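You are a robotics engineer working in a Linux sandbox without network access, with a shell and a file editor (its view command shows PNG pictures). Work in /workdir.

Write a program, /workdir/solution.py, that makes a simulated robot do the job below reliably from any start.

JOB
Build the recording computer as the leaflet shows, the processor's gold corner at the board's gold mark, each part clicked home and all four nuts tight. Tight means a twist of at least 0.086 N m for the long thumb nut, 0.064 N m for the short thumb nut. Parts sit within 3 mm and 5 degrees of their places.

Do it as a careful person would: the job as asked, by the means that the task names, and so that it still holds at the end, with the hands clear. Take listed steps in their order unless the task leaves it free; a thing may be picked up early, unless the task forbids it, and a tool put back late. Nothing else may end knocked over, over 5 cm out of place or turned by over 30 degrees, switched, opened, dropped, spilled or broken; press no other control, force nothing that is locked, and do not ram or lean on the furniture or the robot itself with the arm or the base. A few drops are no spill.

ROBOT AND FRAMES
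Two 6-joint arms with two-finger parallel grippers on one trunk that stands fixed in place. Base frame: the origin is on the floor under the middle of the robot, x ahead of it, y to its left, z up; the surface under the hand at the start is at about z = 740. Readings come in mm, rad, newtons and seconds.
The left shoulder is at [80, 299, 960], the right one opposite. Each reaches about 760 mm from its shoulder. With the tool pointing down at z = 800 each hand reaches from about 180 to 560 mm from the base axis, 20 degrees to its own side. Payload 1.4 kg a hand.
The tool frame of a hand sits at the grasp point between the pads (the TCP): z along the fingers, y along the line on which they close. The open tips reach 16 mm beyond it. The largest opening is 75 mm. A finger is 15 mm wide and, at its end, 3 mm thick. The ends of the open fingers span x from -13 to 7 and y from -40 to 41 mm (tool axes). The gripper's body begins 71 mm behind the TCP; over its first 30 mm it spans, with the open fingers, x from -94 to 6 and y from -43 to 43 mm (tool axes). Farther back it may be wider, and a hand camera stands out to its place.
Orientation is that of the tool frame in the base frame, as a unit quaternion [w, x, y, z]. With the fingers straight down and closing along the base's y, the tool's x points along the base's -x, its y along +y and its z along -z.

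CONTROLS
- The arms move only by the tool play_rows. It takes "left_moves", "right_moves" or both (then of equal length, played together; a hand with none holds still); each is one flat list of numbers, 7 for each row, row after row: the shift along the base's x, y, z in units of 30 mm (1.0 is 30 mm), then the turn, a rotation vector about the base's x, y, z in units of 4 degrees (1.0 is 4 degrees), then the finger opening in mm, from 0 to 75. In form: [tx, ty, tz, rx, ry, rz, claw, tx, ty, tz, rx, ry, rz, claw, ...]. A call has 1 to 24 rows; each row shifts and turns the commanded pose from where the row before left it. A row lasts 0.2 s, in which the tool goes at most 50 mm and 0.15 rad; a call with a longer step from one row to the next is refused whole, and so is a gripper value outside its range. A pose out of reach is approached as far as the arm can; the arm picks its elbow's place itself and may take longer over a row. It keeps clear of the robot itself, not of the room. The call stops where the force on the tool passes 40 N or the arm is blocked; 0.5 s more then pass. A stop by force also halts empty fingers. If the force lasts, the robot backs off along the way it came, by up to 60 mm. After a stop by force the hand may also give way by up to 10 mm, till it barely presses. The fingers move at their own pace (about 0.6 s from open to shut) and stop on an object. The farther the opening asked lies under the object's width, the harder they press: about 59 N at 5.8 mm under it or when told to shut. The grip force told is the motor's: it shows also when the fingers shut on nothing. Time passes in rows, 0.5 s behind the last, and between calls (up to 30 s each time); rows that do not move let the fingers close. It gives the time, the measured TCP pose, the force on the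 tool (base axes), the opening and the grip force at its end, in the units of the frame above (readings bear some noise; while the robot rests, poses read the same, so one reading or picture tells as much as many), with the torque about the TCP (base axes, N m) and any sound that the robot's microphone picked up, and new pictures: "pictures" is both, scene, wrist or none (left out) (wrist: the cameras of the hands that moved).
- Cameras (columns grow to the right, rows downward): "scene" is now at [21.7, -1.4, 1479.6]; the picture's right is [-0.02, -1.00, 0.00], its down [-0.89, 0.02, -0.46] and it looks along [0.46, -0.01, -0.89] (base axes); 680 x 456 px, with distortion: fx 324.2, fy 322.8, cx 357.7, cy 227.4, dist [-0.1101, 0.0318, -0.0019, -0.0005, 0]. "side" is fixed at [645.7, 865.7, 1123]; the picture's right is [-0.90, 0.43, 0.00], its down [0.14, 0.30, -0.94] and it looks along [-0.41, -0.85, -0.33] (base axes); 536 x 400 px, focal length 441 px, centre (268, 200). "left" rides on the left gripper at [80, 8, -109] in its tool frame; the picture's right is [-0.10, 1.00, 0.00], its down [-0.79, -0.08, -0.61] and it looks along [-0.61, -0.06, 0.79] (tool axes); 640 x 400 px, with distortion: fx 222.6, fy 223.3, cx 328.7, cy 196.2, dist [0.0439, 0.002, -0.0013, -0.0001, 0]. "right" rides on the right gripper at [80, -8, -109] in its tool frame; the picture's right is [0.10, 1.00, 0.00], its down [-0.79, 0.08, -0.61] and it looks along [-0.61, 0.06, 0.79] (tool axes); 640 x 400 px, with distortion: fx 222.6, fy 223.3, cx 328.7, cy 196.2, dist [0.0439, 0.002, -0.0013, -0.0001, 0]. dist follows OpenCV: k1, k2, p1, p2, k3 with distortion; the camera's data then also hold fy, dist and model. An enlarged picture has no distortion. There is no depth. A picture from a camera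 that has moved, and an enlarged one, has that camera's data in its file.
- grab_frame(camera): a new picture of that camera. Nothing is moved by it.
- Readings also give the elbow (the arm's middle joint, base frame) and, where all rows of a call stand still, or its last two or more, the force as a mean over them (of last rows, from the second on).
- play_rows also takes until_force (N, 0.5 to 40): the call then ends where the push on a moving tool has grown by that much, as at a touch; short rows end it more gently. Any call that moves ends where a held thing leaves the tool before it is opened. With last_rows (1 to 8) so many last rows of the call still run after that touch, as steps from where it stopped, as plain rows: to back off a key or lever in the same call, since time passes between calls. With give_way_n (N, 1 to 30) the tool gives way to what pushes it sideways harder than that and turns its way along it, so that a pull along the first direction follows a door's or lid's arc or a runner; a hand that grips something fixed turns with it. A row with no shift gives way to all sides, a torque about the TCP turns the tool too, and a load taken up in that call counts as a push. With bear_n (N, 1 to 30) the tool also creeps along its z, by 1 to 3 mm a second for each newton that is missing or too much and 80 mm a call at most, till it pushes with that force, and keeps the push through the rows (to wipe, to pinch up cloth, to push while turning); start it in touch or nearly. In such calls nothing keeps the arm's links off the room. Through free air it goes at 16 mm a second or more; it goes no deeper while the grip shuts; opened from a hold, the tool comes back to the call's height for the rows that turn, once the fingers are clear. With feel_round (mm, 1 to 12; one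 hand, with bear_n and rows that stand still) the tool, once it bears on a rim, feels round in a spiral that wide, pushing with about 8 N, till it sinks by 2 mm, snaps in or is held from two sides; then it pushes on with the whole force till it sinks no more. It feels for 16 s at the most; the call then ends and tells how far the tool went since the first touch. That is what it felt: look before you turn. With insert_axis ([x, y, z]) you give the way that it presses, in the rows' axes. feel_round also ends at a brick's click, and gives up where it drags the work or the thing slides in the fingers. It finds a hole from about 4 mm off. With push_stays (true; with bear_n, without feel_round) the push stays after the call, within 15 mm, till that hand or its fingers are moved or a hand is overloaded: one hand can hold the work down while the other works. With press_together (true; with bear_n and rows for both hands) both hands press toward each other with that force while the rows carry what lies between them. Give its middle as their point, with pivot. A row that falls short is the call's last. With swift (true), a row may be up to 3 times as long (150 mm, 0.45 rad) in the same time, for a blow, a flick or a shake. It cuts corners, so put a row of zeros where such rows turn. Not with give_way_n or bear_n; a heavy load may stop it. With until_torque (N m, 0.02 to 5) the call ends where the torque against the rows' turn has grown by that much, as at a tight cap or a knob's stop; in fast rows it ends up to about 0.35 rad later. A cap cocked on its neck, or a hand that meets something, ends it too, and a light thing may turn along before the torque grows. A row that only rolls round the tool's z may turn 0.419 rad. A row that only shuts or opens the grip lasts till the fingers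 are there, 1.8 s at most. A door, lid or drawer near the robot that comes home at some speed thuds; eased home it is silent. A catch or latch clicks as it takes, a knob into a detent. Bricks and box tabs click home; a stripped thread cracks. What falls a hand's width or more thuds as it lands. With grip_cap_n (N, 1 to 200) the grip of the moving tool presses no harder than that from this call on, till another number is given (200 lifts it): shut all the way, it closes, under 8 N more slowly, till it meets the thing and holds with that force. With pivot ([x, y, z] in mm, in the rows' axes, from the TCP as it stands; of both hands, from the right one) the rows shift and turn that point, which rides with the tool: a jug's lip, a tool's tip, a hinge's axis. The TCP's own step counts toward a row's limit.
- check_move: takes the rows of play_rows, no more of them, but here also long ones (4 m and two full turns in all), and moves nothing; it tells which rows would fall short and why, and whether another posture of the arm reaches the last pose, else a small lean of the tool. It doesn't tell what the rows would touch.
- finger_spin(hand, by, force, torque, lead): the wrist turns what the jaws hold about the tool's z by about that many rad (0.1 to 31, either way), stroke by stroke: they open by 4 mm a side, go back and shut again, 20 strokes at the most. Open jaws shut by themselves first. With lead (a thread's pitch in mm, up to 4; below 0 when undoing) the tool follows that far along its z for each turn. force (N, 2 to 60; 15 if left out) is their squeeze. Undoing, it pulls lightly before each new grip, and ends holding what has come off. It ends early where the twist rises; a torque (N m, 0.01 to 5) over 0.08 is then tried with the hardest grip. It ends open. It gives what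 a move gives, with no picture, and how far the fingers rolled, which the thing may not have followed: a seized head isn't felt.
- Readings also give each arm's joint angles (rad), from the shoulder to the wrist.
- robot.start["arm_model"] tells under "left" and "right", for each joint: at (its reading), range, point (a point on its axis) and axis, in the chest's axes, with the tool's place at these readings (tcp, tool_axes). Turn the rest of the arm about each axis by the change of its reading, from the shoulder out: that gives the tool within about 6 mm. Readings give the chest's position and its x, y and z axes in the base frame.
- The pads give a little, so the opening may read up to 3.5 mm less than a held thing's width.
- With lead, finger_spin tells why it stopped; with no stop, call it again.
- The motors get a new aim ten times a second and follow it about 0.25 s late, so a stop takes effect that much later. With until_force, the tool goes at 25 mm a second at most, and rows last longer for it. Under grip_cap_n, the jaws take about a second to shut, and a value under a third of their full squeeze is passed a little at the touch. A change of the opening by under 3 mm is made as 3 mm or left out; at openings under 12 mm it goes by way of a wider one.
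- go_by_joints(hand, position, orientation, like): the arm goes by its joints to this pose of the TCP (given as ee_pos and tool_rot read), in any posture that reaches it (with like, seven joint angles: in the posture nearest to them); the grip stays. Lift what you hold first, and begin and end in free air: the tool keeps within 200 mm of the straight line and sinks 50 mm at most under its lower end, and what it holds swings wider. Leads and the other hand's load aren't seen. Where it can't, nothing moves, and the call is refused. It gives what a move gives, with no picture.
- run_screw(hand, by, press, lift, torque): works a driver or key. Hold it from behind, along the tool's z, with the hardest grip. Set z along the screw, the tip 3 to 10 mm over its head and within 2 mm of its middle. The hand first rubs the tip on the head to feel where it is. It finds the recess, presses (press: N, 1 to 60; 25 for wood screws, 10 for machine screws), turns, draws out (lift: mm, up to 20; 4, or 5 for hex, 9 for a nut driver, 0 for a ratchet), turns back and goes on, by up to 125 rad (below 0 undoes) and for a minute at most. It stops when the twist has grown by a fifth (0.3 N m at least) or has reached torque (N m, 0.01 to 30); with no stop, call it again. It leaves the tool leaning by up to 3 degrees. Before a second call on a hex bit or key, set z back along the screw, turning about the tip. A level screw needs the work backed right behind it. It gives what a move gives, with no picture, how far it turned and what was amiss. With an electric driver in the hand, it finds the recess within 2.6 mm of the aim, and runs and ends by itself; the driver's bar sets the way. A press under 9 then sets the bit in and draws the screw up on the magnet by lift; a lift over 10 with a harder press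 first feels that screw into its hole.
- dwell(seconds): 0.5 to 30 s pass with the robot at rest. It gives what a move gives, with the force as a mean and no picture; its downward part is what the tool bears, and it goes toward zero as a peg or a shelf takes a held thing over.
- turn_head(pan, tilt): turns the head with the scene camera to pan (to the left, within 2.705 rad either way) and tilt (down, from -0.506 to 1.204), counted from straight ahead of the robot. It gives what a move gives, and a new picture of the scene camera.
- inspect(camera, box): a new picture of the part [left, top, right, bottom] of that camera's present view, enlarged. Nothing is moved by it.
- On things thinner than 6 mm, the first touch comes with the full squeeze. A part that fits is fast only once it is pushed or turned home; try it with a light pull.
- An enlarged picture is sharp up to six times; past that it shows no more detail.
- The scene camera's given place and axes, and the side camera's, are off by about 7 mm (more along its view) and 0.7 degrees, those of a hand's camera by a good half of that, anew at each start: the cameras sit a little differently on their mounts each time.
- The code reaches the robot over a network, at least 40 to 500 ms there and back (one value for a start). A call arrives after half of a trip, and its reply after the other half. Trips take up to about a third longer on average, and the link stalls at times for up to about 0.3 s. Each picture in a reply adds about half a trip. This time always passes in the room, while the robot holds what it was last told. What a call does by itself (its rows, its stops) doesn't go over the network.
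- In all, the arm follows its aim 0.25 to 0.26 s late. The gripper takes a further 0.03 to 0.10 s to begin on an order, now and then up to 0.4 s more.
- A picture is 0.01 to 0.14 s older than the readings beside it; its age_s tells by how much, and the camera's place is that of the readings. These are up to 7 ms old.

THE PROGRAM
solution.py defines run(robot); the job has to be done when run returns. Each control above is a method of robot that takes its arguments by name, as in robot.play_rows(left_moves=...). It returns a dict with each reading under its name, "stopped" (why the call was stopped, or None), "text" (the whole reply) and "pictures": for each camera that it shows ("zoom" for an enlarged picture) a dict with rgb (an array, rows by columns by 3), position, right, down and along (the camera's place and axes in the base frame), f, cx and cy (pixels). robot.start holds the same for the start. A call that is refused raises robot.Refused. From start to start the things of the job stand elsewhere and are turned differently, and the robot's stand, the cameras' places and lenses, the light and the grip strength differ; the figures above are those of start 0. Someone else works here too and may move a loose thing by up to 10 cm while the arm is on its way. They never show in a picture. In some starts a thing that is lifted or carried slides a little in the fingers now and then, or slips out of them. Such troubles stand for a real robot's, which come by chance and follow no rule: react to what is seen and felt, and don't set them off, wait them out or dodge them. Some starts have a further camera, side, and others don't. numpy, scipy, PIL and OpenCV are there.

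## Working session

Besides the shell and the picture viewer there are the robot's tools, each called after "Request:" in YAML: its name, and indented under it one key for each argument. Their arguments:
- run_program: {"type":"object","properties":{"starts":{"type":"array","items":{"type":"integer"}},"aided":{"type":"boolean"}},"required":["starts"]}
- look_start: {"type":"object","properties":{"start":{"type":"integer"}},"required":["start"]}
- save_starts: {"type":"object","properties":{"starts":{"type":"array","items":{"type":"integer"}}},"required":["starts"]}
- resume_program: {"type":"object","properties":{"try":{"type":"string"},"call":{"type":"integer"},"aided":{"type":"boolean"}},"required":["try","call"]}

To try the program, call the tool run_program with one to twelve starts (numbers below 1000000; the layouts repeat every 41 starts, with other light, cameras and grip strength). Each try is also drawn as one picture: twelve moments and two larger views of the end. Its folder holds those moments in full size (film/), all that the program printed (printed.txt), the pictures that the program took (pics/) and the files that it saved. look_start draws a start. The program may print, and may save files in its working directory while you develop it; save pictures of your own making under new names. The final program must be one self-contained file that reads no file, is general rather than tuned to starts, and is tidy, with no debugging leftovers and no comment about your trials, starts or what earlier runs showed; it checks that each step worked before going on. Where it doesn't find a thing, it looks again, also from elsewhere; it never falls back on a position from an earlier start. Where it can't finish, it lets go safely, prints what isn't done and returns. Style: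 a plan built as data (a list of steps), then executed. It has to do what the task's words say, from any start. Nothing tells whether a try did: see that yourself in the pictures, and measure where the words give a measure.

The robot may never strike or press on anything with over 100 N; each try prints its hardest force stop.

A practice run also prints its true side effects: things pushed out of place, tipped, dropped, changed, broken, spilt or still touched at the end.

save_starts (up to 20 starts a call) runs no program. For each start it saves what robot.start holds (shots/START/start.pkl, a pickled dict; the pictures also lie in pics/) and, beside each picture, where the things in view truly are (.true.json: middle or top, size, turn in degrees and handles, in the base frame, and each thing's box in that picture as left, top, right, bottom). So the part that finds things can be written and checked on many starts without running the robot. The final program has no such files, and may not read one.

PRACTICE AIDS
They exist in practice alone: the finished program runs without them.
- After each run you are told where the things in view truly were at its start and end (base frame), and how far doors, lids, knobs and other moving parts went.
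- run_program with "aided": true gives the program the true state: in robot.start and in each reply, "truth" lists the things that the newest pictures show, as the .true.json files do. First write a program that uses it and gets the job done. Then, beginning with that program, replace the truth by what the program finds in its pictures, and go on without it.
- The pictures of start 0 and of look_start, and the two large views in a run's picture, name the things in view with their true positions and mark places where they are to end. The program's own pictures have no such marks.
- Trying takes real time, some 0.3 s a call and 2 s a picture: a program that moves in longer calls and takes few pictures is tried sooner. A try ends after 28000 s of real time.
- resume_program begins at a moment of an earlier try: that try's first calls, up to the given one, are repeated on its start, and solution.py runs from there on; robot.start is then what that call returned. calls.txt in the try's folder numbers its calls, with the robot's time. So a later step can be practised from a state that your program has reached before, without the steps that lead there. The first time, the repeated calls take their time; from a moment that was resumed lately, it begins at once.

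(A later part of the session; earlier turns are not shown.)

Request:
run_program:
  starts: [0]
  aided: true

```text
start 0: the program ran to its end; ended at 61 s after 57 calls; force stops 0; side effects: none; picture: runs/003_start0/film.png
truly, at the start (base frame, mm): open computer frame middle [380.0, 40.0, 791.0], turned -89.0 degrees; processor middle [437.0, -381.0, 769.0], turned -66.0 degrees; heat sink middle [447.0, -242.0, 760.0], turned 163.0 degrees; long thumb nut middle [221.0, -200.0, 773.0], turned 39.0 degrees; long thumb nut middle [250.0, -271.0, 773.0], turned 56.0 degrees; cooling fan middle [556.0, -251.0, 750.0], turned -92.0 degrees; memory stick middle [521.0, 365.0, 766.0], turned -94.0 degrees; memory stick middle [518.0, 331.0, 766.0], turned -94.0 degrees; memory stick middle [515.0, 299.0, 766.0], turned -94.0 degrees; memory stick middle [513.0, 267.0, 766.0], turned -94.0 degrees; chip cooler middle [613.0, -114.0, 750.0], turned -8.0 degrees; graphics card middle [330.0, 373.0, 780.0], turned -85.0 degrees; sound card middle [270.0, 387.0, 779.0], turned -85.0 degrees; short thumb nut middle [343.0, -302.0, 748.0], turned -158.0 degrees; short thumb nut middle [322.0, -401.0, 748.0], turned -3.0 degrees; drive middle [458.0, -428.0, 795.0], turned -66.0 degrees
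truly, at the end (base frame, mm): open computer frame middle [380.0, 40.0, 791.0], turned -89.0 degrees; processor middle [437.0, -381.0, 769.0], turned -66.0 degrees; heat sink middle [447.0, -242.0, 760.0], turned 163.0 degrees; long thumb nut middle [221.0, -200.0, 773.0], turned 39.0 degrees; long thumb nut middle [250.0, -271.0, 773.0], turned 56.0 degrees; cooling fan middle [556.0, -251.0, 750.0], turned -92.0 degrees; memory stick middle [521.0, 365.0, 766.0], turned -94.0 degrees; memory stick middle [518.0, 331.0, 766.0], turned -94.0 degrees; memory stick middle [515.0, 299.0, 766.0], turned -94.0 degrees; memory stick middle [513.0, 267.0, 766.0], turned -94.0 degrees; chip cooler middle [613.0, -114.0, 750.0], turned -8.0 degrees; graphics card middle [330.0, 373.0, 780.0], turned -85.0 degrees; sound card middle [270.0, 387.0, 779.0], turned -85.0 degrees; short thumb nut middle [343.0, -302.0, 748.0], turned -158.0 degrees; short thumb nut middle [322.0, -401.0, 748.0], turned -3.0 degrees; drive middle [458.0, -428.0, 795.0], turned -66.0 degrees
.6] [-0.002, 0.001, 1.0, -0.001] [0.2, -0.2, 1.4] 75.0 None real 0.46
[ 0.   0.  -0.5] 46.0 [373.4, -123.9, 906.5] [-0.002, 0.001, 1.0, -0.001] [-0.7, -0.4, 0.7] 75.0 None real 0.50
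[ 0.   0.  -0.5] 46.9 [372.9, -124.2, 905.5] [-0.002, 0.001, 1.0, -0.001] [-3.7, -1.4, -1.0] 75.0 None real 0.63
[ 0.   0.  -0.5] 47.8 [372.6, -124.1, 905.1] [-0.003, 0.0, 1.0, -0.001] [-2.0, -2.1, -0.4] 75.0 None real 0.50
[ 0.   0.  -0.5] 48.7 [372.6, -125.0, 904.6] [-0.003, 0.001, 1.0, -0.002] [1.1, 0.6, 0.4] 75.0 None real 0.51
grab 1.5876283645629883 taken
insp 0.8457450866699219 2.67 times; it has an f, cx and cy of its own
dwell 4.460827350616455 time: 59.9
left_ee_pos: [366.1, 279.7, 965.7]
left_tool_rot: [0.0, 0.001, 1.0, 0.0]
left_force: [0.1, -1.3, 0.6]
left_mean force: [0.05, 0.07, -0.06]
left_wrist_torque: [0.02, 0.0, -0.01]
left_grip_width: 75.0
left_gripper_force: 0.1
left_joint angles: [0.058, 0.302, 0.0, 1.534, 1.307, 1.571, 0.056]
left_elbow: [157.9, 294.0, 1212.2]
right_ee_pos: [372.6, -124.9, 904.2]
right_tool_rot: [-0.003, 0.001, 1.0, -0.002]
right_force: [-0.1, 0.3, 0.9]
right_mean force: [-0.2, 0.15, 0.42]
right_wrist_torque: [0.02, 0.01, 0.0]
right_grip_width: 75.0
right_gripper_force: 0.1
right_joint angles: [0.457, 0.518, 0.0, 1.473, 1.157, 1.571, 0.459]
right_elbow: [195.0, -234.2, 1188.9]
chest position: [0.1, -0.0, 959.8]
chest axes: [[1.0, 0.0, 0.0], [0.0, 1.0, 0.0], [0.0, 0.0, 1.0]]
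head pan, tilt: [-0.021, 1.087]
chk 0.860692024230957 right hand would fall short: row 1, 2 (row 1: joint 4 at its end (1 is at the shoulder); short by 45.0 mm and 0.0 rad; no clear posture reaches the last pose from here) dict_keys(['stopped', 'text', 'right hand would fall short', 'truth', 'pictures'])
head 1.376100778579712 time: 61.2
left_ee_pos: [366.1, 279.7, 965.7]
left_tool_rot: [0.0, 0.001, 1.0, 0.0]
left_force: [-0.7, 1.0, 0.6]
left_wrist_torque: [0.03, -0.02, -0.01]
left_grip_width: 75.0
left_gripper_force: 0.0
left_joint angles: [0.058, 0.302, 0.0, 1.534, 1.307, 1.571, 0.056]
left_elbow: [157.9, 294.0, 1212.2]
right_ee_pos: [372.6, -124.9, 904.2]
right_tool_rot: [-0.003, 0.001, 1.0, -0.002]
right_force: [0.0, -0.1, 0.2]
right_wrist_torque: [0.01, 0.04, 0.0]
right_grip_width: 75.0
right_gripper_force: 0.0
right_joint angles: [0.457, 0.518, 0.0, 1.473, 1.157, 1.571, 0.459]
right_elbow: [195.0, -234.2, 1188.9]
chest position: [0.1, -0.0, 959.8]
chest axes: [[1.0, 0.0, 0.0], [0.0, 1.0, 0.0], [0.0, 0.0, 1.0]]
head pan, tilt: [0.0, 1.098]
cpu 0.11924438500000001
```

```bash
cd /workdir; cut -c1-400 $(ls -d runs/* | tail -1)/printed.txt
```

```text
/workdir/runs/003_start0 2 True
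[{'name': 'open computer frame', 'centre': [380.0, 40.0, 791.0], 'size': [348.0, 260.0, 102.0], 'yaw': -89.0, 'tilt': 0, 'foot_top_z': [740.0, 842.0]}, {'name': 'processor', 'centre': [437.0, -381.0, 769.0], 'size': [40.0, 40.0, 6.0], 'yaw': -66.0, 'tilt': 0, 'foot_top_z': [766.0, 772.0]}]
[0 0 0] 0.8 [282.9, -425.9, 963.9] [-0.001, 0.001, 1.0, -0.004] [-0.1, -1.0, 0.0] 75.0 None real 0.59
time: 0.8
left_ee_pos: [366.2, 279.6, 965.7]
left_tool_rot: [0.0, 0.001, 1.0, 0.0]
left_force: [0.7, 0.4, -0.2]
left_mean force: [0.02, 0.09, -0.31]
left_wrist_torque: [0.01, 0.03, 0.03]
left_grip_width: 75.0
left_gripper_force: 0.1
left_joint angles: [0.058, 0.302, 0.0, 1.532, 1.307, 1.571, 0.056]
left_elbow: [157.9, 294.0, 1212.2]
right_ee_pos: [282.9, -425.9, 963.9]
right_tool_rot: [-0.001, 0.001, 1.0, -0.004]
right_force: [-0.1, -1.0, 0.0]
right_mean force: [0.35, -0.3, 0.11]
right_wrist_torque: [0.0, 0.04, 0.02]
right_grip_width: 75.0
right_gripper_force: 0.0
right_joint angles: [-0.436, 0.089, 0.0, 1.796, 1.253, 1.58, -0.435]
right_elbow: [99.0, -317.9, 1223.0]
right joints allow a turn about the tool's z of: [2.618, -1.571]
chest position: [0.1, -0.0, 959.8]
chest axes: [[1.0, 0.0, 0.0], [0.0, 1.0, 0.0], [0.0, 0.0, 1.0]]
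head pan, tilt: [-0.021, 1.087]
dict_keys(['stopped', 'text', 'time', 'left_ee_pos', 'left_tool_rot', 'left_force', 'left_mean force', 'left_wrist_torque', 'left_grip_width', 'left_gripper_force', 'left_joint angles', 'left_elbow', 'right_ee_pos', 'right_tool_rot', 'right_force', 'right_mean force', 'right_wrist_torque', 'right_grip_width', 'right_gripper_force', 'right_joint angles', 'right_elbow', "right joints allow a turn ab
[ 90. 300.   0.] 3.5 [374.9, -123.0, 964.7] [-0.002, -0.001, 1.0, 0.0] [-5.9, -2.8, -1.5] 75.0 None real 1.60
[0 0 0] 4.4 [375.5, -122.9, 964.7] [-0.001, -0.001, 1.0, 0.0] [-2.8, -2.3, -0.8] 75.0 None real 0.49
[  0.   0. -60.] 5.9 [373.7, -123.7, 905.3] [-0.002, 0.0, 1.0, 0.0] [0.5, 0.0, 1.4] 75.0 None real 0.88
[0.5 0.  0. ] 6.8 [373.6, -123.7, 905.4] [-0.002, 0.0, 1.0, -0.001] [-0.5, 0.1, 1.9] 75.0 None real 1.18
[0.5 0.  0. ] 7.7 [374.4, -123.7, 904.5] [-0.003, 0.001, 1.0, -0.001] [-3.8, -1.7, 0.0] 75.0 None real 0.50
[0.5 0.  0. ] 8.6 [374.4, -123.8, 904.6] [-0.003, 0.001, 1.0, -0.001] [-2.1, -0.6, -0.4] 75.0 None real 0.54
[0.5 0.  0. ] 9.5 [375.5, -124.6, 905.3] [-0.002, 0.001, 1.0, 0.0] [-2.7, -0.3, 0.2] 75.0 None real 0.55
[0.5 0.  0. ] 10.4 [375.8, -124.9, 905.2] [-0.002, 0.002, 1.0, 0.0] [-0.9, -0.8, 0.6] 75.0 None real 0.65
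[0.5 0.  0. ] 11.3 [375.8, -125.0, 905.2] [-0.002, 0.002, 1.0, 0.0] [-1.9, -0.1, 0.3] 75.0 None real 0.64
[0.5 0.  0. ] 12.1 [376.8, -124.3, 904.6] [-0.003, 0.002, 1.0, -0.001] [-2.9, -0.4, -0.4] 75.0 None real 1.23
[0.5 0.  0. ] 13.0 [376.9, -124.3, 904.6] [-0.002, 0.002, 1.0, -0.001] [-3.1, -0.6, -0.6] 75.0 None real 0.61
[-0.5  0.   0. ] 13.9 [376.0, -124.5, 903.8] [-0.003, 0.001, 1.0, -0.001] [3.1, 1.3, 0.5] 75.0 None real 0.53
[-0.5  0.   0. ] 14.8 [374.9, -124.4, 903.4] [-0.004, 0.001, 1.0, -0.002] [2.7, 1.3, 0.4] 75.0 None real 0.42
[-0.5  0.   0. ] 15.7 [374.9, -124.4, 903.4] [-0.004, 0.001, 1.0, -0.002] [2.1, 0.6, -0.3] 75.0 None real 0.42
[-0.5  0.   0. ] 16.6 [373.3, -125.1, 903.4] [-0.004, 0.001, 1.0, -0.002] [2.6, 0.8, 0.0] 75.0 None real 0.50
[-0.5  0.   0. ] 17.5 [373.3, -125.1, 903.8] [-0.004, 0.0, 1.0, -0.002] [0.2, 0.5, -0.3] 75.0 None real 1.13
[-0.5  0.   0. ] 18.4 [373.5, -124.1, 904.4] [-0.003, 0.0, 1.0, -0.001] [-1.5, -0.5, -0.8] 75.0 None real 0.48
[-0.5  0.   0. ] 19.2 [373.6, -124.1, 904.5] [-0.003, 0.0, 1.0, -0.001] [-0.9, -1.1, 0.2] 75.0 None real 0.51
[-0.5  0.   0. ] 20.2 [373.6, -124.1, 904.5] [-0.003, 0.0, 1.0, -0.001] [-0.3, 0.6, 0.2] 75.0 None real 0.49
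[0.  0.5 0. ] 21.1 [373.6, -124.1, 904.5] [-0.003, 0.0, 1.0, -0.001] [-0.4, 0.1, -0.7] 75.0 None real 0.55
[0.  0.5 0. ] 22.0 [373.7, -124.1, 904.6] [-0.003, 0.0, 1.0, -0.001] [-0.5, -0.2, -0.6] 75.0 None real 0.53
[0.  0.5 0. ] 22.9 [373.2, -124.1, 904.4] [-0.003, 0.0, 1.0, -0.001] [1.6, 0.6, -0.4] 75.0 None real 1.33
[0.  0.5 0. ] 23.7 [373.2, -124.1, 904.4] [-0.003, 0.0, 1.0, -0.001] [2.4, 1.3, -0.3] 75.0 None real 0.62
[0.  0.5 0. ] 24.6 [373.6, -122.7, 904.9] [-0.003, 0.0, 1.0, -0.001] [-2.5, -1.6, -0.9] 75.0 None real 0.48
[0.  0.5 0. ] 25.5 [373.1, -121.7, 904.7] [-0.003, 0.0, 1.0, -0.001] [-1.4, -0.9, -1.0] 75.0 None real 0.51
[0.  0.5 0. ] 26.4 [373.1, -121.7, 904.8] [-0.002, 0.0, 1.0, -0.001] [-1.5, -1.7, -0.5] 75.0 None real 0.50
[0.  0.5 0. ] 27.3 [373.4, -121.0, 904.3] [-0.002, 0.0, 1.0, -0.001] [-1.6, -1.0, -0.4] 75.0 None real 0.46
[ 0.  -0.5  0. ] 28.2 [373.4, -121.0, 904.3] [-0.002, 0.0, 1.0, -0.001] [-2.2, -1.4, -1.3] 75.0 None real 1.11
[ 0.  -0.5  0. ] 29.1 [373.7, -121.7, 904.6] [-0.003, 0.001, 1.0, -0.001] [-1.4, -0.8, -0.5] 75.0 None real 0.45
[ 0.  -0.5  0. ] 30.0 [373.0, -122.3, 903.4] [-0.003, 0.001, 1.0, -0.002] [1.0, 0.5, 0.7] 75.0 None real 0.45
[ 0.  -0.5  0. ] 30.9 [373.0, -122.4, 903.4] [-0.003, 0.001, 1.0, -0.002] [1.7, 0.5, 0.4] 75.0 None real 0.44
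[ 0.  -0.5  0. ] 31.8 [373.2, -123.1, 904.0] [-0.003, 0.001, 1.0, -0.001] [1.4, 0.8, 0.0] 75.0 None real 0.44
[ 0.  -0.5  0. ] 32.6 [372.3, -123.7, 904.0] [-0.003, 0.002, 1.0, -0.002] [1.4, 1.3, -0.1] 75.0 None real 0.59
[ 0.  -0.5  0. ] 33.5 [372.4, -124.1, 904.3] [-0.003, 0.002, 1.0, -0.002] [0.9, 0.4, -0.7] 75.0 None real 1.23
[ 0.  -0.5  0. ] 34.4 [373.7, -123.5, 904.8] [-0.002, 0.002, 1.0, -0.001] [-2.4, -0.8, 0.7] 75.0 None real 0.54
[0.  0.  0.5] 35.3 [373.3, -123.7, 904.8] [-0.002, 0.002, 1.0, -0.001] [1.3, 0.5, -0.3] 75.0 None real 0.42
[0.  0.  0.5] 36.2 [373.3, -124.1, 905.5] [-0.002, 0.002, 1.0, -0.001] [-0.6, 0.2, -1.3] 75.0 None real 0.44
[0.  0.  0.5] 37.1 [373.0, -123.6, 905.4] [-0.002, 0.001, 1.0, -0.001] [1.3, 0.5, 0.1] 75.0 None real 0.63
[0.  0.  0.5] 38.0 [373.0, -123.6, 905.4] [-0.002, 0.001, 1.0, -0.001] [1.4, 0.6, 0.6] 75.0 None real 0.46
[0.  0.  0.5] 38.9 [372.8, -123.9, 906.1] [-0.002, 0.001, 1.0, -0.001] [2.0, 1.3, -0.3] 75.0 None real 1.15
[0.  0.  0.5] 39.8 [372.8, -123.9, 906.0] [-0.002, 0.001, 1.0, -0.001] [1.5, 1.1, 0.5] 75.0 None real 0.49
[0.  0.  0.5] 40.7 [372.8, -123.9, 906.0] [-0.002, 0.001, 1.0, -0.001] [2.5, 1.0, -0.7] 75.0 None real 0.48
[0.  0.  0.5] 41.5 [372.7, -124.2, 906.6] [-0.002, 0.001, 1.0, -0.001] [3.0, 1.1, 0.1] 75.0 None real 0.54
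[ 0.   0.  -0.5] 42.5 [373.2, -124.8, 906.4] [-0.002, 0.002, 1.0, -0.001] [-1.1, -0.4, 0.2] 75.0 None real 0.57
[ 0.   0.  -0.5] 43.3 [373.7, -124.3, 906.8] [-0.002, 0.001, 1.0, -0.001] [-2.4, -0.4, -0.6] 75.0 None real 0.56
[ 0.   0.  -0.5] 44.2 [373.4, -123.8, 906.6] [-0.002, 0.001, 1.0, -0.001] [1.0, 0.0, -0.1] 75.0 None real 1.15
[ 0.   0.  -0.5] 45.1 [373.4, -123.9, 906.6] [-0.002, 0.001, 1.0, -0.001] [0.2, -0.2, 1.4] 75.0 None real 0.46
[ 0.   0.  -0.5] 46.0 [373.4, -123.9, 906.5] [-0.002, 0.001, 1.0, -0.001] [-0.7, -0.4, 0.7] 75.0 None real 0.50
[ 0.   0.  -0.5] 46.9 [372.9, -124.2, 905.5] [-0.002, 0.001, 1.0, -0.001] [-3.7, -1.4, -1.0] 75.0 None real 0.63
[ 0.   0.  -0.5] 47.8 [372.6, -124.1, 905.1] [-0.003, 0.0, 1.0, -0.001] [-2.0, -2.1, -0.4] 75.0 None real 0.50
[ 0.   0.  -0.5] 48.7 [372.6, -125.0, 904.6] [-0.003, 0.001, 1.0, -0.002] [1.1, 0.6, 0.4] 75.0 None real 0.51
grab 1.5876283645629883 taken
insp 0.8457450866699219 2.67 times; it has an f, cx and cy of its own
dwell 4.460827350616455 time: 59.9
left_ee_pos: [366.1, 279.7, 965.7]
left_tool_rot: [0.0, 0.001, 1.0, 0.0]
left_force: [0.1, -1.3, 0.6]
left_mean force: [0.05, 0.07, -0.06]
left_wrist_torque: [0.02, 0.0, -0.01]
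left_grip_width: 75.0
left_gripper_force: 0.1
left_joint angles: [0.058, 0.302, 0.0, 1.534, 1.307, 1.571, 0.056]
left_elbow: [157.9, 294.0, 1212.2]
right_ee_pos: [372.6, -124.9, 904.2]
right_tool_rot: [-0.003, 0.001, 1.0, -0.002]
right_force: [-0.1, 0.3, 0.9]
right_mean force: [-0.2, 0.15, 0.42]
right_wrist_torque: [0.02, 0.01, 0.0]
right_grip_width: 75.0
right_gripper_force: 0.1
right_joint angles: [0.457, 0.518, 0.0, 1.473, 1.157, 1.571, 0.459]
right_elbow: [195.0, -234.2, 1188.9]
chest position: [0.1, -0.0, 959.8]
chest axes: [[1.0, 0.0, 0.0], [0.0, 1.0, 0.0], [0.0, 0.0, 1.0]]
head pan, tilt: [-0.021, 1.087]
chk 0.860692024230957 right hand would fall short: row 1, 2 (row 1: joint 4 at its end (1 is at the shoulder); short by 45.0 mm and 0.0 rad; no clear posture reaches the last pose from here) dict_keys(['stopped', 'text', 'right hand would fall short', 'truth', 'pictures'])
head 1.376100778579712 time: 61.2
left_ee_pos: [366.1, 279.7, 965.7]
left_tool_rot: [0.0, 0.001, 1.0, 0.0]
left_force: [-0.7, 1.0, 0.6]
left_wrist_torque: [0.03, -0.02, -0.01]
left_grip_width: 75.0
left_gripper_force: 0.0
left_joint angles: [0.058, 0.302, 0.0, 1.534, 1.307, 1.571, 0.056]
left_elbow: [157.9, 294.0, 1212.2]
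right_ee_pos: [372.6, -124.9, 904.2]
right_tool_rot: [-0.003, 0.001, 1.0, -0.002]
right_force: [0.0, -0.1, 0.2]
right_wrist_torque: [0.01, 0.04, 0.0]
right_grip_width: 75.0
right_gripper_force: 0.0
right_joint angles: [0.457, 0.518, 0.0, 1.473, 1.157, 1.571, 0.459]
right_elbow: [195.0, -234.2, 1188.9]
chest position: [0.1, -0.0, 959.8]
chest axes: [[1.0, 0.0, 0.0], [0.0, 1.0, 0.0], [0.0, 0.0, 1.0]]
head pan, tilt: [0.0, 1.098]
cpu 0.11924438500000001
```

```bash
mkdir -p /workdir/src /workdir/dev && cd /workdir
cat > dev/base.py <<'EOF'
import numpy as np, cv2, pickle
from scipy.spatial.transform import Rotation as Rot
def rot(v): return Rot.from_rotvec(np.asarray(v,float)).as_matrix()
def Rx(a): return rot([a,0,0])
def Ry(a): return rot([0,a,0])
def Rz(a): return rot([0,0,a])
def pose(R=None,p=(0,0,0)):
    T=np.eye(4)
    if R is not None: T[:3,:3]=R
    T[:3,3]=p; return T
def inv(T): return pose(T[:3,:3].T,-T[:3,:3].T@T[:3,3])
def app(T,P): return np.asarray(P,float)@T[:3,:3].T+T[:3,3]
def rotvec(R): return Rot.from_matrix(R[:3,:3]).as_rotvec()
SIDE={'left':-1,'right':1}
LO=np.array([-2.583,-1.535,0.035,-1.535,0.035,-2.059]); HI=np.array([3.019,2.059,3.054,1.535,3.106,2.059])
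L1,L2,BEND,L3=264.,252.24,0.2402,74.
WT=np.array([44.,0,166.3])
def fk(h,q):
    s=SIDE[h]; a=q[1]; b=a+q[2]-BEND; ph=q[1]+q[2]+q[3]
    r=20+L1*np.sin(a)+L2*np.sin(b)+L3*np.sin(ph); z=960+L1*np.cos(a)+L2*np.cos(b)+L3*np.cos(ph)
    R=Rz(s*q[0])@Ry(ph)@Rx(s*(q[4]-np.pi/2))@Rz(s*q[5])
    return pose(R,np.array([60+r*np.cos(s*q[0]),-300*s+r*np.sin(s*q[0]),z])+R@WT)
def ik(h,T):
    s=SIDE[h]; R=T[:3,:3]; W=T[:3,3]-R@WT-[60,-300*s,960]
    yaw=np.arctan2(W[1],W[0]); M=Rz(-yaw)@R
    a=-np.arcsin(np.clip(M[1,2],-1,1)); ph=np.arctan2(M[0,2],M[2,2])%(2*np.pi); b=np.arctan2(M[1,0],M[1,1])
    r=np.hypot(W[0],W[1])-20-L3*np.sin(ph); z=W[2]-L3*np.cos(ph); d=np.hypot(r,z)
    c=(d*d-L1*L1-L2*L2)/(2*L1*L2)
    if abs(c)>1: return None
    e=np.arccos(c); q1=np.arctan2(r,z)-np.arctan2(L2*np.sin(e),L1+L2*c); q2=e+BEND
    q=np.array([s*yaw,q1,q2,ph-q1-q2,s*a+np.pi/2,s*b])
    return q if np.all(q>LO) and np.all(q<HI) else None
def down(yaw,p,tilt=0): return pose(Rz(yaw)@Ry(np.pi-tilt),p)
def campose(p): return pose(np.array([p['right'],p['down'],p['along']]).T,p['position'])
def project(p,P,T=None):
    T=campose(p) if T is None else T
    X=app(inv(T),np.atleast_2d(P)); x=X[:,:2]/X[:,2:]
    d=p.get('dist')
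    if d is not None:
        r2=(x**2).sum(1,keepdims=True); xy=x[:,:1]*x[:,1:]
        x=x*(1+d[0]*r2+d[1]*r2*r2)+np.hstack([2*d[2]*xy+d[3]*(r2+2*x[:,:1]**2),d[2]*(r2+2*x[:,1:]**2)+2*d[3]*xy])
    return x*[p['f'],p.get('fy',p['f'])]+[p['cx'],p['cy']]
class Bot:
    def __init__(s,robot):
        s.r=robot; s.last=dict(robot.start); s.cmd={h:s.tcp(h) for h in SIDE}; s.claw={h:s.last[h+'_grip_width'] for h in SIDE}
        s.cam=dict(robot.start['pictures']); s.log=[]
        s.mount={h:inv(s.tcp(h))@campose(s.cam[h]) for h in SIDE if h in s.cam}
    def tcp(s,h):
        w,x,y,z=s.last[h+'_tool_rot']; return pose(Rot.from_quat([x,y,z,w]).as_matrix(),s.last[h+'_ee_pos'])
    def q(s,h): return np.delete(s.last[h+'_joint angles'],2)
    def play(s,h,Ts,claw=None,**kw):
        if claw is not None: s.claw[h]=claw
        for i in range(0,len(Ts),24):
            rows=[]
            for T in Ts[i:i+24]:
                C=s.cmd[h]; rows+=list((T[:3,3]-C[:3,3])/30)+list(np.degrees(rotvec(T[:3,:3]@C[:3,:3].T))/4)+[s.claw[h]]; s.cmd[h]=T
            r=s.r.play_rows(**{h+'_moves':[float(x) for x in rows]},**kw); s.last.update(r)
            if r['stopped']: s.cmd[h]=s.tcp(h); break
        return r
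    def line(s,h,T,step=30,turn=0.12,claw=None,**kw):
        C=s.cmd[h]; v=rotvec(T[:3,:3]@C[:3,:3].T); d=T[:3,3]-C[:3,3]
        n=int(max(1,np.ceil(np.linalg.norm(d)/step),np.ceil(np.linalg.norm(v)/turn)))
        return s.play(h,[pose(rot(v*k/n)@C[:3,:3],C[:3,3]+d*k/n) for k in range(1,n+1)],claw,**kw)
    def snap(s,cam,P=None,zoom=None,box=None,tag=''):
        p=s.cam[cam]
        if P is not None:
            T=s.tcp(cam)@s.mount[cam] if cam in SIDE else campose(p)
            u=project(p,P,T)[0]; H,W=p['rgb'].shape[:2]; w,hh=W/zoom/2,H/zoom/2
            u=np.clip(u,[w,hh],[W-w,H-hh]); box=[int(round(x)) for x in (u[0]-w,u[1]-hh,u[0]+w,u[1]+hh)]
        if box is None: r=s.r.grab_frame(camera=cam); pic=r['pictures'][cam]; s.cam[cam]=pic
        else: r=s.r.inspect(camera=cam,box=box); pic=r['pictures']['zoom']
        pic=dict(pic,cam=cam,tag=tag,box=box,truth=r.get('truth'))
        if cam in SIDE: pic.update(tcp=s.tcp(cam),q=s.q(cam),width=s.last[cam+'_grip_width'])
        s.log.append(pic); return pic
    def save(s,name='log.pkl'): pickle.dump(s.log,open(name,'wb'))
EOF
cat > solution.py <<'EOF'
import sys; sys.path.insert(0,'/workdir/dev')
from base import *
def run(robot):
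    b=Bot(robot)
    for h in SIDE: print(np.round(fk(h,b.q(h))-b.tcp(h),3)[:3,3], np.round(ik(h,b.tcp(h))-b.q(h),3))
    for x in (290,350,410,470):
        for y in (-70,40,150):
            b.snap('scene',[x+10,y,755],6,tag='scene')
    def view(h,yaw,tilt,P,dist,ang,zooms,tag):
        # the point P is seen 'ang' rad above the picture's middle
        R=down(yaw,[0,0,0],tilt); C=R@b.mount[h]
        d=C[:3,:3]@np.array([0,-np.sin(ang),np.cos(ang)])
        T=pose(R[:3,:3],np.array(P)-dist*d-C[:3,3])
        if ik(h,T) is None or T[2,3]<870: print('skip',tag,np.round(T[:3,3]));return
        b.line(h,T,40)
        for Q,z in zooms: b.snap(h,Q,z,tag=tag)
    tiles=[([x,y,760],3) for x in (310,380,450) for y in (-60,40,140)]
    view('right',0.0,0,[380,40,755],290,0.35,[([380,40,755],1.5)]+tiles,'r0')
    view('right',1.57,0,[380,0,755],280,0.35,[([380,40,755],1.5)]+[([x,y,760],3) for x in (320,440) for y in (-90,-20,50)],'r1')
    view('right',0.6,0,[420,0,755],280,0.2,[([380,40,755],1.5)],'r2')
    b.line('right',down(0,[300,-350,950]),40)
    view('left',-1.57,0,[380,100,755],280,0.35,[([380,40,755],1.5)]+[([x,y,760],3) for x in (320,440) for y in (30,100,170)],'l1')
    view('left',-0.6,0,[350,120,755],280,0.25,[([380,40,755],1.5),([300,190,800],3),([300,120,760],3),([450,100,760],3)],'l2')
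    b.save()
EOF
```

```text
(no output)
```

Request:
run_program:
  starts: [0]
  aided: true

```text
start 0: the program ran to its end; ended at 23 s after 36 calls; force stops 0; side effects: none; picture: runs/004_start0/film.png
truly, at the start (base frame, mm): open computer frame middle [380.0, 40.0, 791.0], turned -89.0 degrees; processor middle [437.0, -381.0, 769.0], turned -66.0 degrees; heat sink middle [447.0, -242.0, 760.0], turned 163.0 degrees; long thumb nut middle [221.0, -200.0, 773.0], turned 39.0 degrees; long thumb nut middle [250.0, -271.0, 773.0], turned 56.0 degrees; cooling fan middle [556.0, -251.0, 750.0], turned -92.0 degrees; memory stick middle [521.0, 365.0, 766.0], turned -94.0 degrees; memory stick middle [518.0, 331.0, 766.0], turned -94.0 degrees; memory stick middle [515.0, 299.0, 766.0], turned -94.0 degrees; memory stick middle [513.0, 267.0, 766.0], turned -94.0 degrees; chip cooler middle [613.0, -114.0, 750.0], turned -8.0 degrees; graphics card middle [330.0, 373.0, 780.0], turned -85.0 degrees; sound card middle [270.0, 387.0, 779.0], turned -85.0 degrees; short thumb nut middle [343.0, -302.0, 748.0], turned -158.0 degrees; short thumb nut middle [322.0, -401.0, 748.0], turned -3.0 degrees; drive middle [458.0, -428.0, 795.0], turned -66.0 degrees
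truly, at the end (base frame, mm): open computer frame middle [380.0, 40.0, 791.0], turned -89.0 degrees; processor middle [437.0, -381.0, 769.0], turned -66.0 degrees; heat sink middle [447.0, -242.0, 760.0], turned 163.0 degrees; long thumb nut middle [221.0, -200.0, 773.0], turned 39.0 degrees; long thumb nut middle [250.0, -271.0, 773.0], turned 56.0 degrees; cooling fan middle [556.0, -251.0, 750.0], turned -92.0 degrees; memory stick middle [521.0, 365.0, 766.0], turned -94.0 degrees; memory stick middle [518.0, 331.0, 766.0], turned -94.0 degrees; memory stick middle [515.0, 299.0, 766.0], turned -94.0 degrees; memory stick middle [513.0, 267.0, 766.0], turned -94.0 degrees; chip cooler middle [613.0, -114.0, 750.0], turned -8.0 degrees; graphics card middle [330.0, 373.0, 780.0], turned -85.0 degrees; sound card middle [270.0, 387.0, 779.0], turned -85.0 degrees; short thumb nut middle [343.0, -302.0, 748.0], turned -158.0 degrees; short thumb nut middle [322.0, -401.0, 748.0], turned -3.0 degrees; drive middle [458.0, -428.0, 795.0], turned -66.0 degrees
[0.149 0.085 0.224] [ 0.     0.     0.001 -0.    -0.     0.   ]
[ 0.016 -0.394  0.22 ] [ 0.    -0.001  0.001 -0.001 -0.001  0.001]
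skip r0 [373.  39. 922.]
```

```bash
cd /workdir && cat > dev/sheet.py <<'EOF'
import sys,pickle,numpy as np,cv2
def sheet(imgs,out,cols=3,scale=1.0,labels=None):
    H=max(i.shape[0] for i in imgs); W=max(i.shape[1] for i in imgs)
    rows=(len(imgs)+cols-1)//cols; S=np.zeros((rows*H,cols*W,3),np.uint8)
    for k,i in enumerate(imgs):
        i=np.ascontiguousarray(i).copy()
        if labels: cv2.putText(i,str(labels[k]),(4,16),0,0.55,(255,255,0),2)
        S[k//cols*H:k//cols*H+i.shape[0],k%cols*W:k%cols*W+i.shape[1]]=i
    if scale!=1: S=cv2.resize(S,None,fx=scale,fy=scale,interpolation=cv2.INTER_AREA if scale<1 else cv2.INTER_CUBIC)
    cv2.imwrite(out,S[...,::-1])
if __name__=='__main__':
    L=pickle.load(open(sys.argv[1],'rb'))
    idx=eval(sys.argv[2]) if len(sys.argv)>2 else range(len(L))
    idx=list(idx)
    sheet([L[i]['rgb'] for i in idx],'/workdir/v/s.png',int(sys.argv[3]) if len(sys.argv)>3 else 3,float(sys.argv[4]) if len(sys.argv)>4 else 1,['%d %s'%(i,L[i].get('tag','')) for i in idx])
    print(len(L))
EOF
python3 dev/sheet.py runs/004_start0/log.pkl "[12,13,17,19,20,27,28,29,30]" 3 0.85
```

```text
31
```

View /workdir/v/s.png

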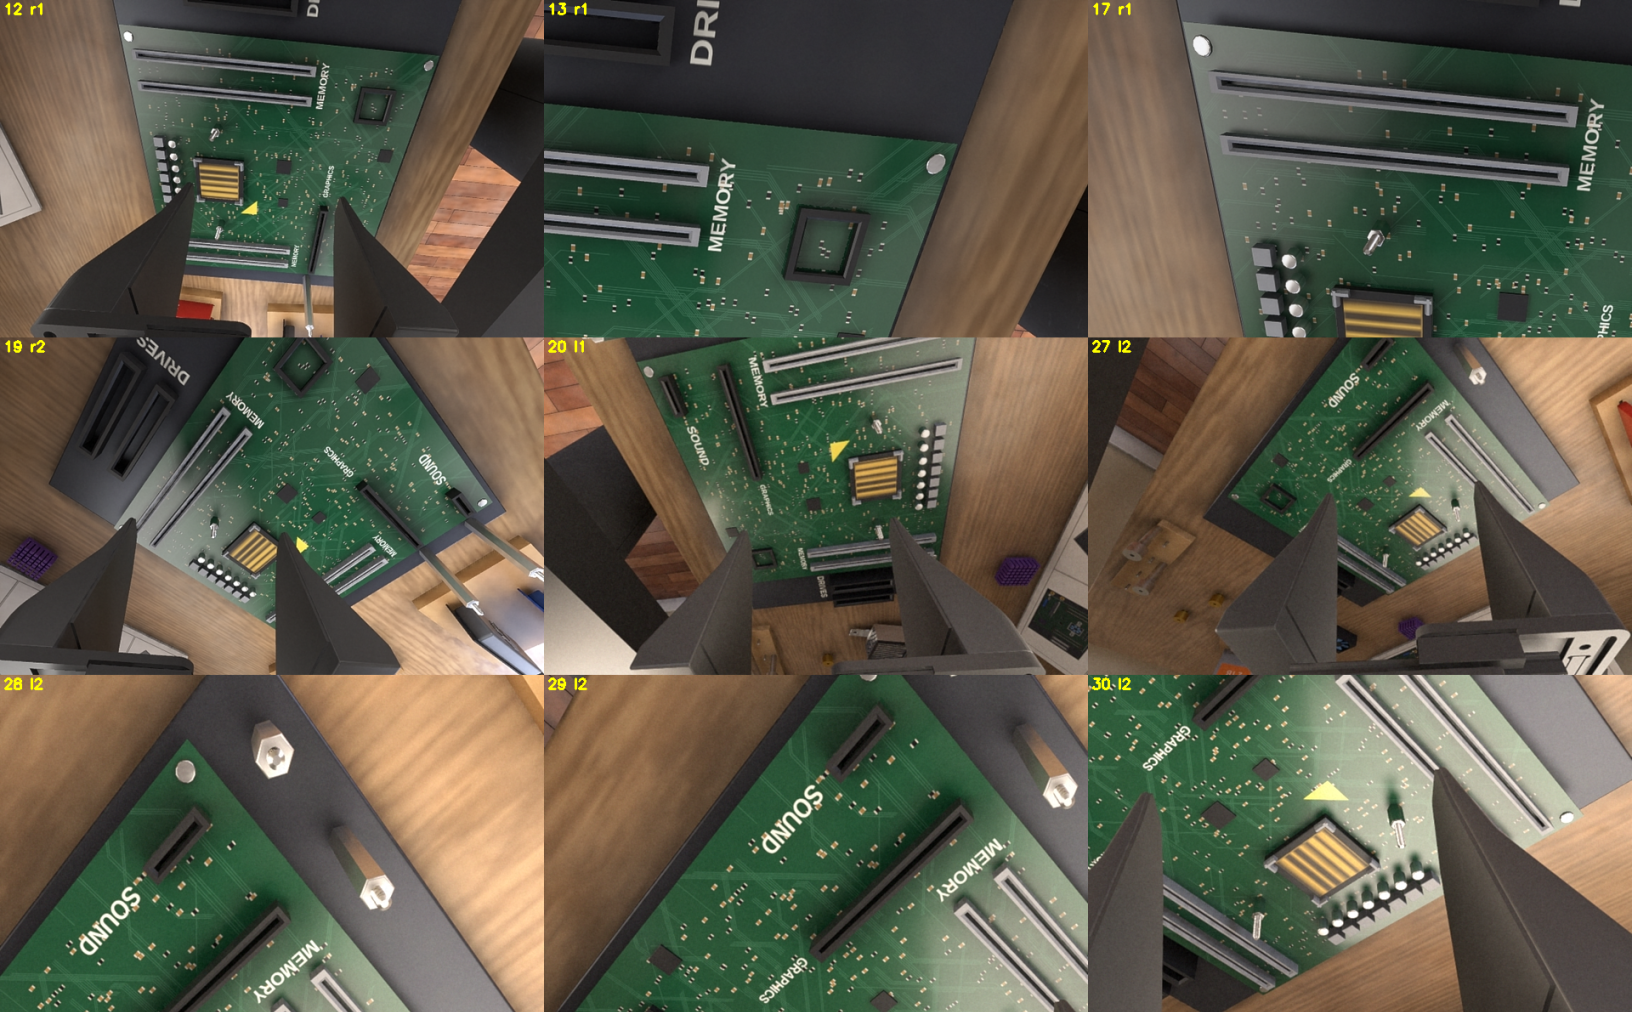

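```bash
cd /workdir && cat > dev/ba.py <<'EOF'
import sys; sys.path.insert(0,'/workdir/dev')
from base import *
from scipy.optimize import least_squares
def Kof(p): return np.array([[p['f'],0,p['cx']],[0,p.get('fy',p['f']),p['cy']],[0,0,1.]])
def ortho(p,T,z,x0,y1,w,h,s,border=0):
    # T: camera pose in the work frame; picture right = +x, up = +y
    Ti=inv(T); A=np.array([[1/s,0,x0],[0,-1/s,y1],[0,0,z],[0,0,1.]])
    H=Kof(p)@Ti[:3]@A
    im=cv2.warpPerspective(p['rgb'],H,(w,h),flags=cv2.INTER_CUBIC|cv2.WARP_INVERSE_MAP)
    m=cv2.warpPerspective(np.full(p['rgb'].shape[:2],255,np.uint8),H,(w,h),flags=cv2.INTER_NEAREST|cv2.WARP_INVERSE_MAP)
    return im,m,H
def ray(p,T,uv):
    uv=np.atleast_2d(uv).astype(float); d=np.c_[(uv[:,0]-p['cx'])/p['f'],(uv[:,1]-p['cy'])/p.get('fy',p['f']),np.ones(len(uv))]
    return d@T[:3,:3].T
def onplane(p,T,uv,z):
    d=ray(p,T,uv); return T[:3,3]+d*((z-T[2,3])/d[:,2])[:,None]
def delta(T,x): return pose(rot(x[:3])@T[:3,:3],T[:3,3]+x[3:6])
EOF
cat > dev/ba1.py <<'EOF'
from ba import *
L=pickle.load(open('/workdir/runs/004_start0/log.pkl','rb'))
B=pose(Rz(np.radians(-89)),[380,40,740]); Z=14.
tags=sorted({p['tag'] for p in L}); T={t:inv(B)@campose([p for p in L if p['tag']==t][0]) for t in tags}
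for t in tags: print(t,[np.round(np.abs(campose(p)-campose([p for p in L if p['tag']==t][0])).max(),2) for p in L if p['tag']==t])
sift=cv2.SIFT_create(3000,contrastThreshold=0.02)
def feats():
    F=[]
    for p in L:
        im,m,H=ortho(p,T[p['tag']],Z,-200,160,1200,960,3)
        m=cv2.erode(m,np.ones((9,9)))
        g=((im[...,1].astype(int)-im[...,0]>8)&(im[...,1].astype(int)-im[...,2]>2)).astype(np.uint8)
        g=cv2.erode(cv2.morphologyEx(g,cv2.MORPH_CLOSE,np.ones((15,15))),np.ones((7,7)))
        k,d=sift.detectAndCompute(cv2.cvtColor(im,cv2.COLOR_RGB2GRAY),m&(g*255))
        if len(k)<5: F.append(None); continue
        o=np.float32([a.pt for a in k]); F.append((o,cv2.perspectiveTransform(o[None],H)[0],d))
    return F
for it in range(2):
    F=feats(); M=[]
    for i in range(len(L)):
        for j in range(i):
            if L[i]['tag']==L[j]['tag'] or F[i] is None or F[j] is None: continue
            m=[a for a,b in cv2.BFMatcher().knnMatch(F[i][2],F[j][2],2) if a.distance<0.75*b.distance]
            if len(m)<12: continue
            qi=np.array([a.queryIdx for a in m]); ti=np.array([a.trainIdx for a in m])
            H,ok=cv2.findHomography(F[i][0][qi],F[j][0][ti],cv2.RANSAC,1.5)
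            if H is None or ok.sum()<12: continue
            ok=ok.ravel()>0; M.append((i,j,F[i][1][qi[ok]],F[j][1][ti[ok]]))
    def res(x):
        TT={t:delta(T[t],x[6*k:6*k+6]) for k,t in enumerate(tags)}
        r=[(onplane(L[i],TT[L[i]['tag']],a,Z)-onplane(L[j],TT[L[j]['tag']],b,Z))[:,:2].ravel() for i,j,a,b in M]
        k=tags.index('scene'); c=onplane(L[4],TT['scene'],[340,228],Z)-onplane(L[4],T['scene'],[340,228],Z)
        return np.concatenate(r+[c[0,:2]*100,[x[6*k+2]*1e5,x[6*k+5]*100]])
    s=least_squares(res,np.zeros(6*len(tags)),x_scale=np.tile([.01]*3+[1]*3,len(tags)),loss='soft_l1' if it else 'linear',f_scale=0.2)
    print(len(M),len(s.fun)//2,np.std(s.fun),np.median(abs(s.fun)))
    for k,t in enumerate(tags): print(t,np.round(np.degrees(s.x[6*k:6*k+3]),2),np.round(s.x[6*k+3:6*k+6],1)); T[t]=delta(T[t],s.x[6*k:6*k+6])
pickle.dump(T,open('/workdir/dev/T004.pkl','wb'))
acc=np.zeros((960,1200,3));w=np.zeros((960,1200,1))
for p in L[:12]:
    im,m,H=ortho(p,T['scene'],Z,-200,160,1200,960,3); m=cv2.distanceTransform(m,cv2.DIST_L2,3)[...,None]**2; acc+=im*m; w+=m
cv2.imwrite('/workdir/v/s.png',(acc/(w+1e-9))[...,::-1])
EOF
cd dev && time python3 ba1.py
```

```text
l1 [np.float64(0.0), np.float64(0.0), np.float64(0.0), np.float64(0.0), np.float64(0.0), np.float64(0.0), np.float64(0.0)]
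l2 [np.float64(0.0), np.float64(0.0), np.float64(0.0), np.float64(0.0)]
r1 [np.float64(0.0), np.float64(0.0), np.float64(0.0), np.float64(0.0), np.float64(0.0), np.float64(0.0), np.float64(0.0)]
r2 [np.float64(0.0)]
scene [np.float64(0.0), np.float64(0.0), np.float64(0.0), np.float64(0.0), np.float64(0.0), np.float64(0.0), np.float64(0.0), np.float64(0.0), np.float64(0.0), np.float64(0.0), np.float64(0.0), np.float64(0.0)]
323 27394 20.4456176959777 3.5508396882207762
l1 [-11.71   5.4   -6.42] [  70.9   28.1 -110.2]
l2 [ 6.1   1.21 -3.55] [  57.2   14.6 -103.1]
r1 [12.83  9.98 -3.54] [ -52.3  -43.6 -152.3]
r2 [0.89 6.19 1.65] [ -38.5   17.1 -112.3]
scene [-24.51  -4.31   0.  ] [-56.1 332.3  -3.2]
215 7311 594.4122900002628 0.02398359706332709
l1 [  7.34  58.75 -19.33] [  74.2  -59.3 -158.7]
l2 [-38.15  70.48   1.69] [  97.5   75.  -154. ]
r1 [-24.43  32.13  -3.24] [ -72.7   17.5 -115.5]
r2 [-17.28  18.17  -0.29] [ -80.    17.5 -139.5]
scene [ 0.41 -0.44 -0.  ] [  19.7    5.3 -718.8][ WARN:0@143.648] global loadsave.cpp:1063 imwrite_ Unsupported depth image for selected encoder is fallbacked to CV_8U.

real	2m23.812s
user	3m30.783s
sys	0m1.197s
```

View /workdir/v/s.png

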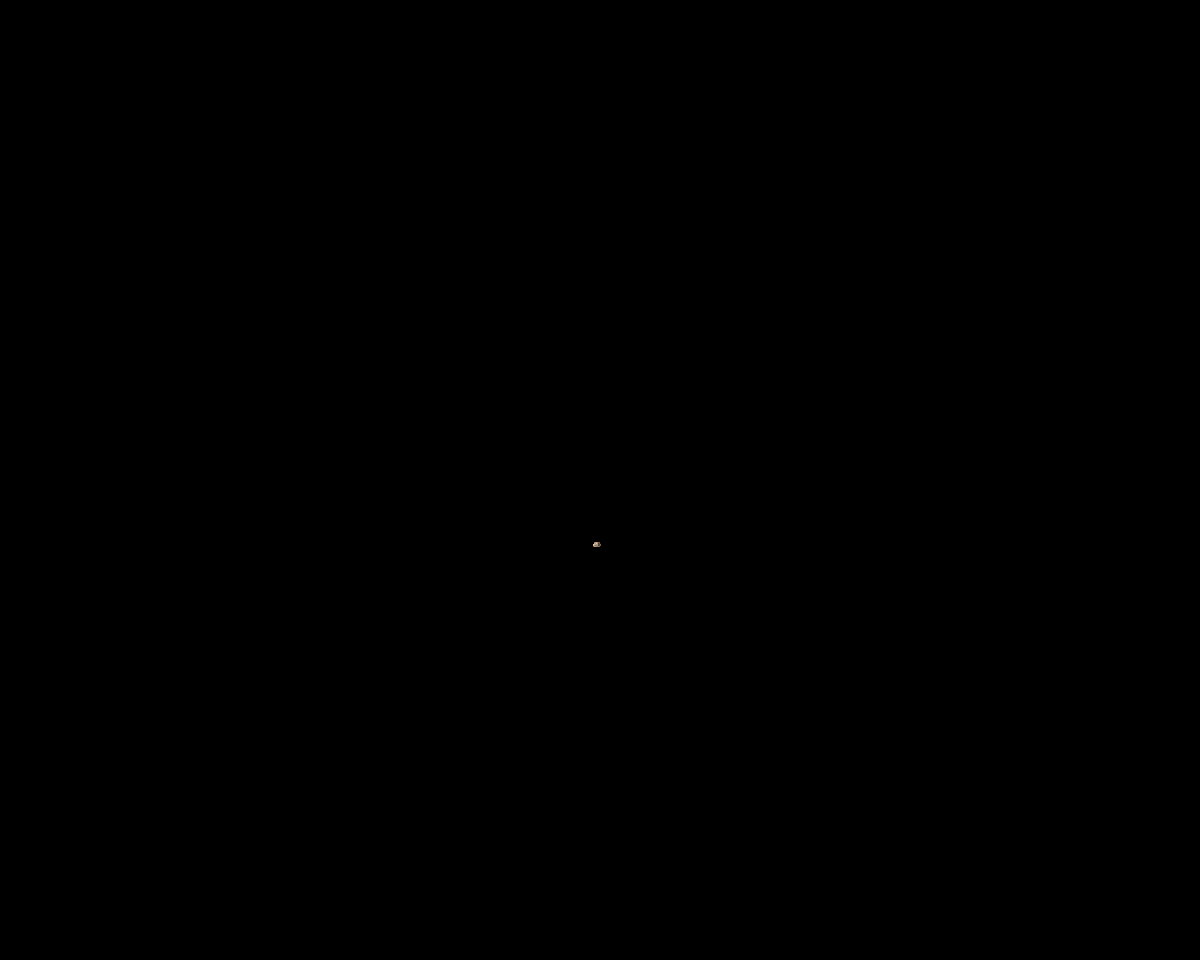

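```bash
cd /workdir/dev && python3 - <<'EOF'
s=open('ba1.py').read()
s=s.replace("m=[a for a,b in cv2.BFMatcher().knnMatch(F[i][2],F[j][2],2) if a.distance<0.75*b.distance]",
"near=(np.linalg.norm(F[i][0][:,None]-F[j][0][None],axis=2)<(90 if it==0 else 6)).astype(np.uint8)\n            m=[a[0] for a in cv2.BFMatcher().knnMatch(F[i][2],F[j][2],2,mask=near) if len(a) and a[0].distance<220 and (len(a)==1 or a[0].distance<0.75*a[1].distance)]")
s=s.replace("M.append((i,j,F[i][1][qi[ok]],F[j][1][ti[ok]]))","M.append((i,j,F[i][1][qi[ok]][::3],F[j][1][ti[ok]][::3]))")
s=s.replace("ok.sum()<12","ok.sum()<20").replace("loss='soft_l1' if it else 'linear',f_scale=0.2","loss='cauchy',f_scale=0.15 if it else 3,max_nfev=25")
s=s.replace("for t in tags: print(t,[np","#")
s=s.replace("(acc/(w+1e-9))[...,::-1]","(acc/(w+1e-9))[...,::-1].astype(np.uint8)")
s=s.replace("[x[6*k+2]*1e5,x[6*k+5]*100]])","[x[6*k+2]*1e3,x[6*k+5]]]*1)").replace("[c[0,:2]*100,","[np.tile(c[0,:2],200),np.tile([x[6*k+2]*1e3,x[6*k+5]],500),")
open('ba1.py','w').write(s)
EOF
time python3 ba1.py
```

```text
262 11337 0.1237646998136355 0.06240311468594939
l1 [ 0.01 -2.99 -3.7 ] [-11.8  11.6 -10.2]
l2 [ 0.12 -3.03 -3.8 ] [-13.5   2.   -7.8]
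r1 [ 2.09 -0.93 -0.23] [-4.   0.7 -0.2]
r2 [ 1.8  -1.5  -0.12] [-9.6  2.9 -3.4]
scene [-0.13  0.21 -0.  ] [ 2.6  2.  -0. ]
287 19656 0.13571268499370626 0.06721875587350823
l1 [-0.01 -0.01  0.  ] [-0.  0. -0.]
l2 [0.01 0.01 0.01] [ 0.  -0.1  0.1]
r1 [-0.01 -0.01  0.01] [-0.   0.1  0. ]
r2 [-0.01 -0.    0.  ] [-0.  0.  0.]
scene [ 0.01 -0.01 -0.  ] [-0.2 -0.1 -0. ]
real	0m35.681s
user	0m40.916s
sys	0m1.325s
```

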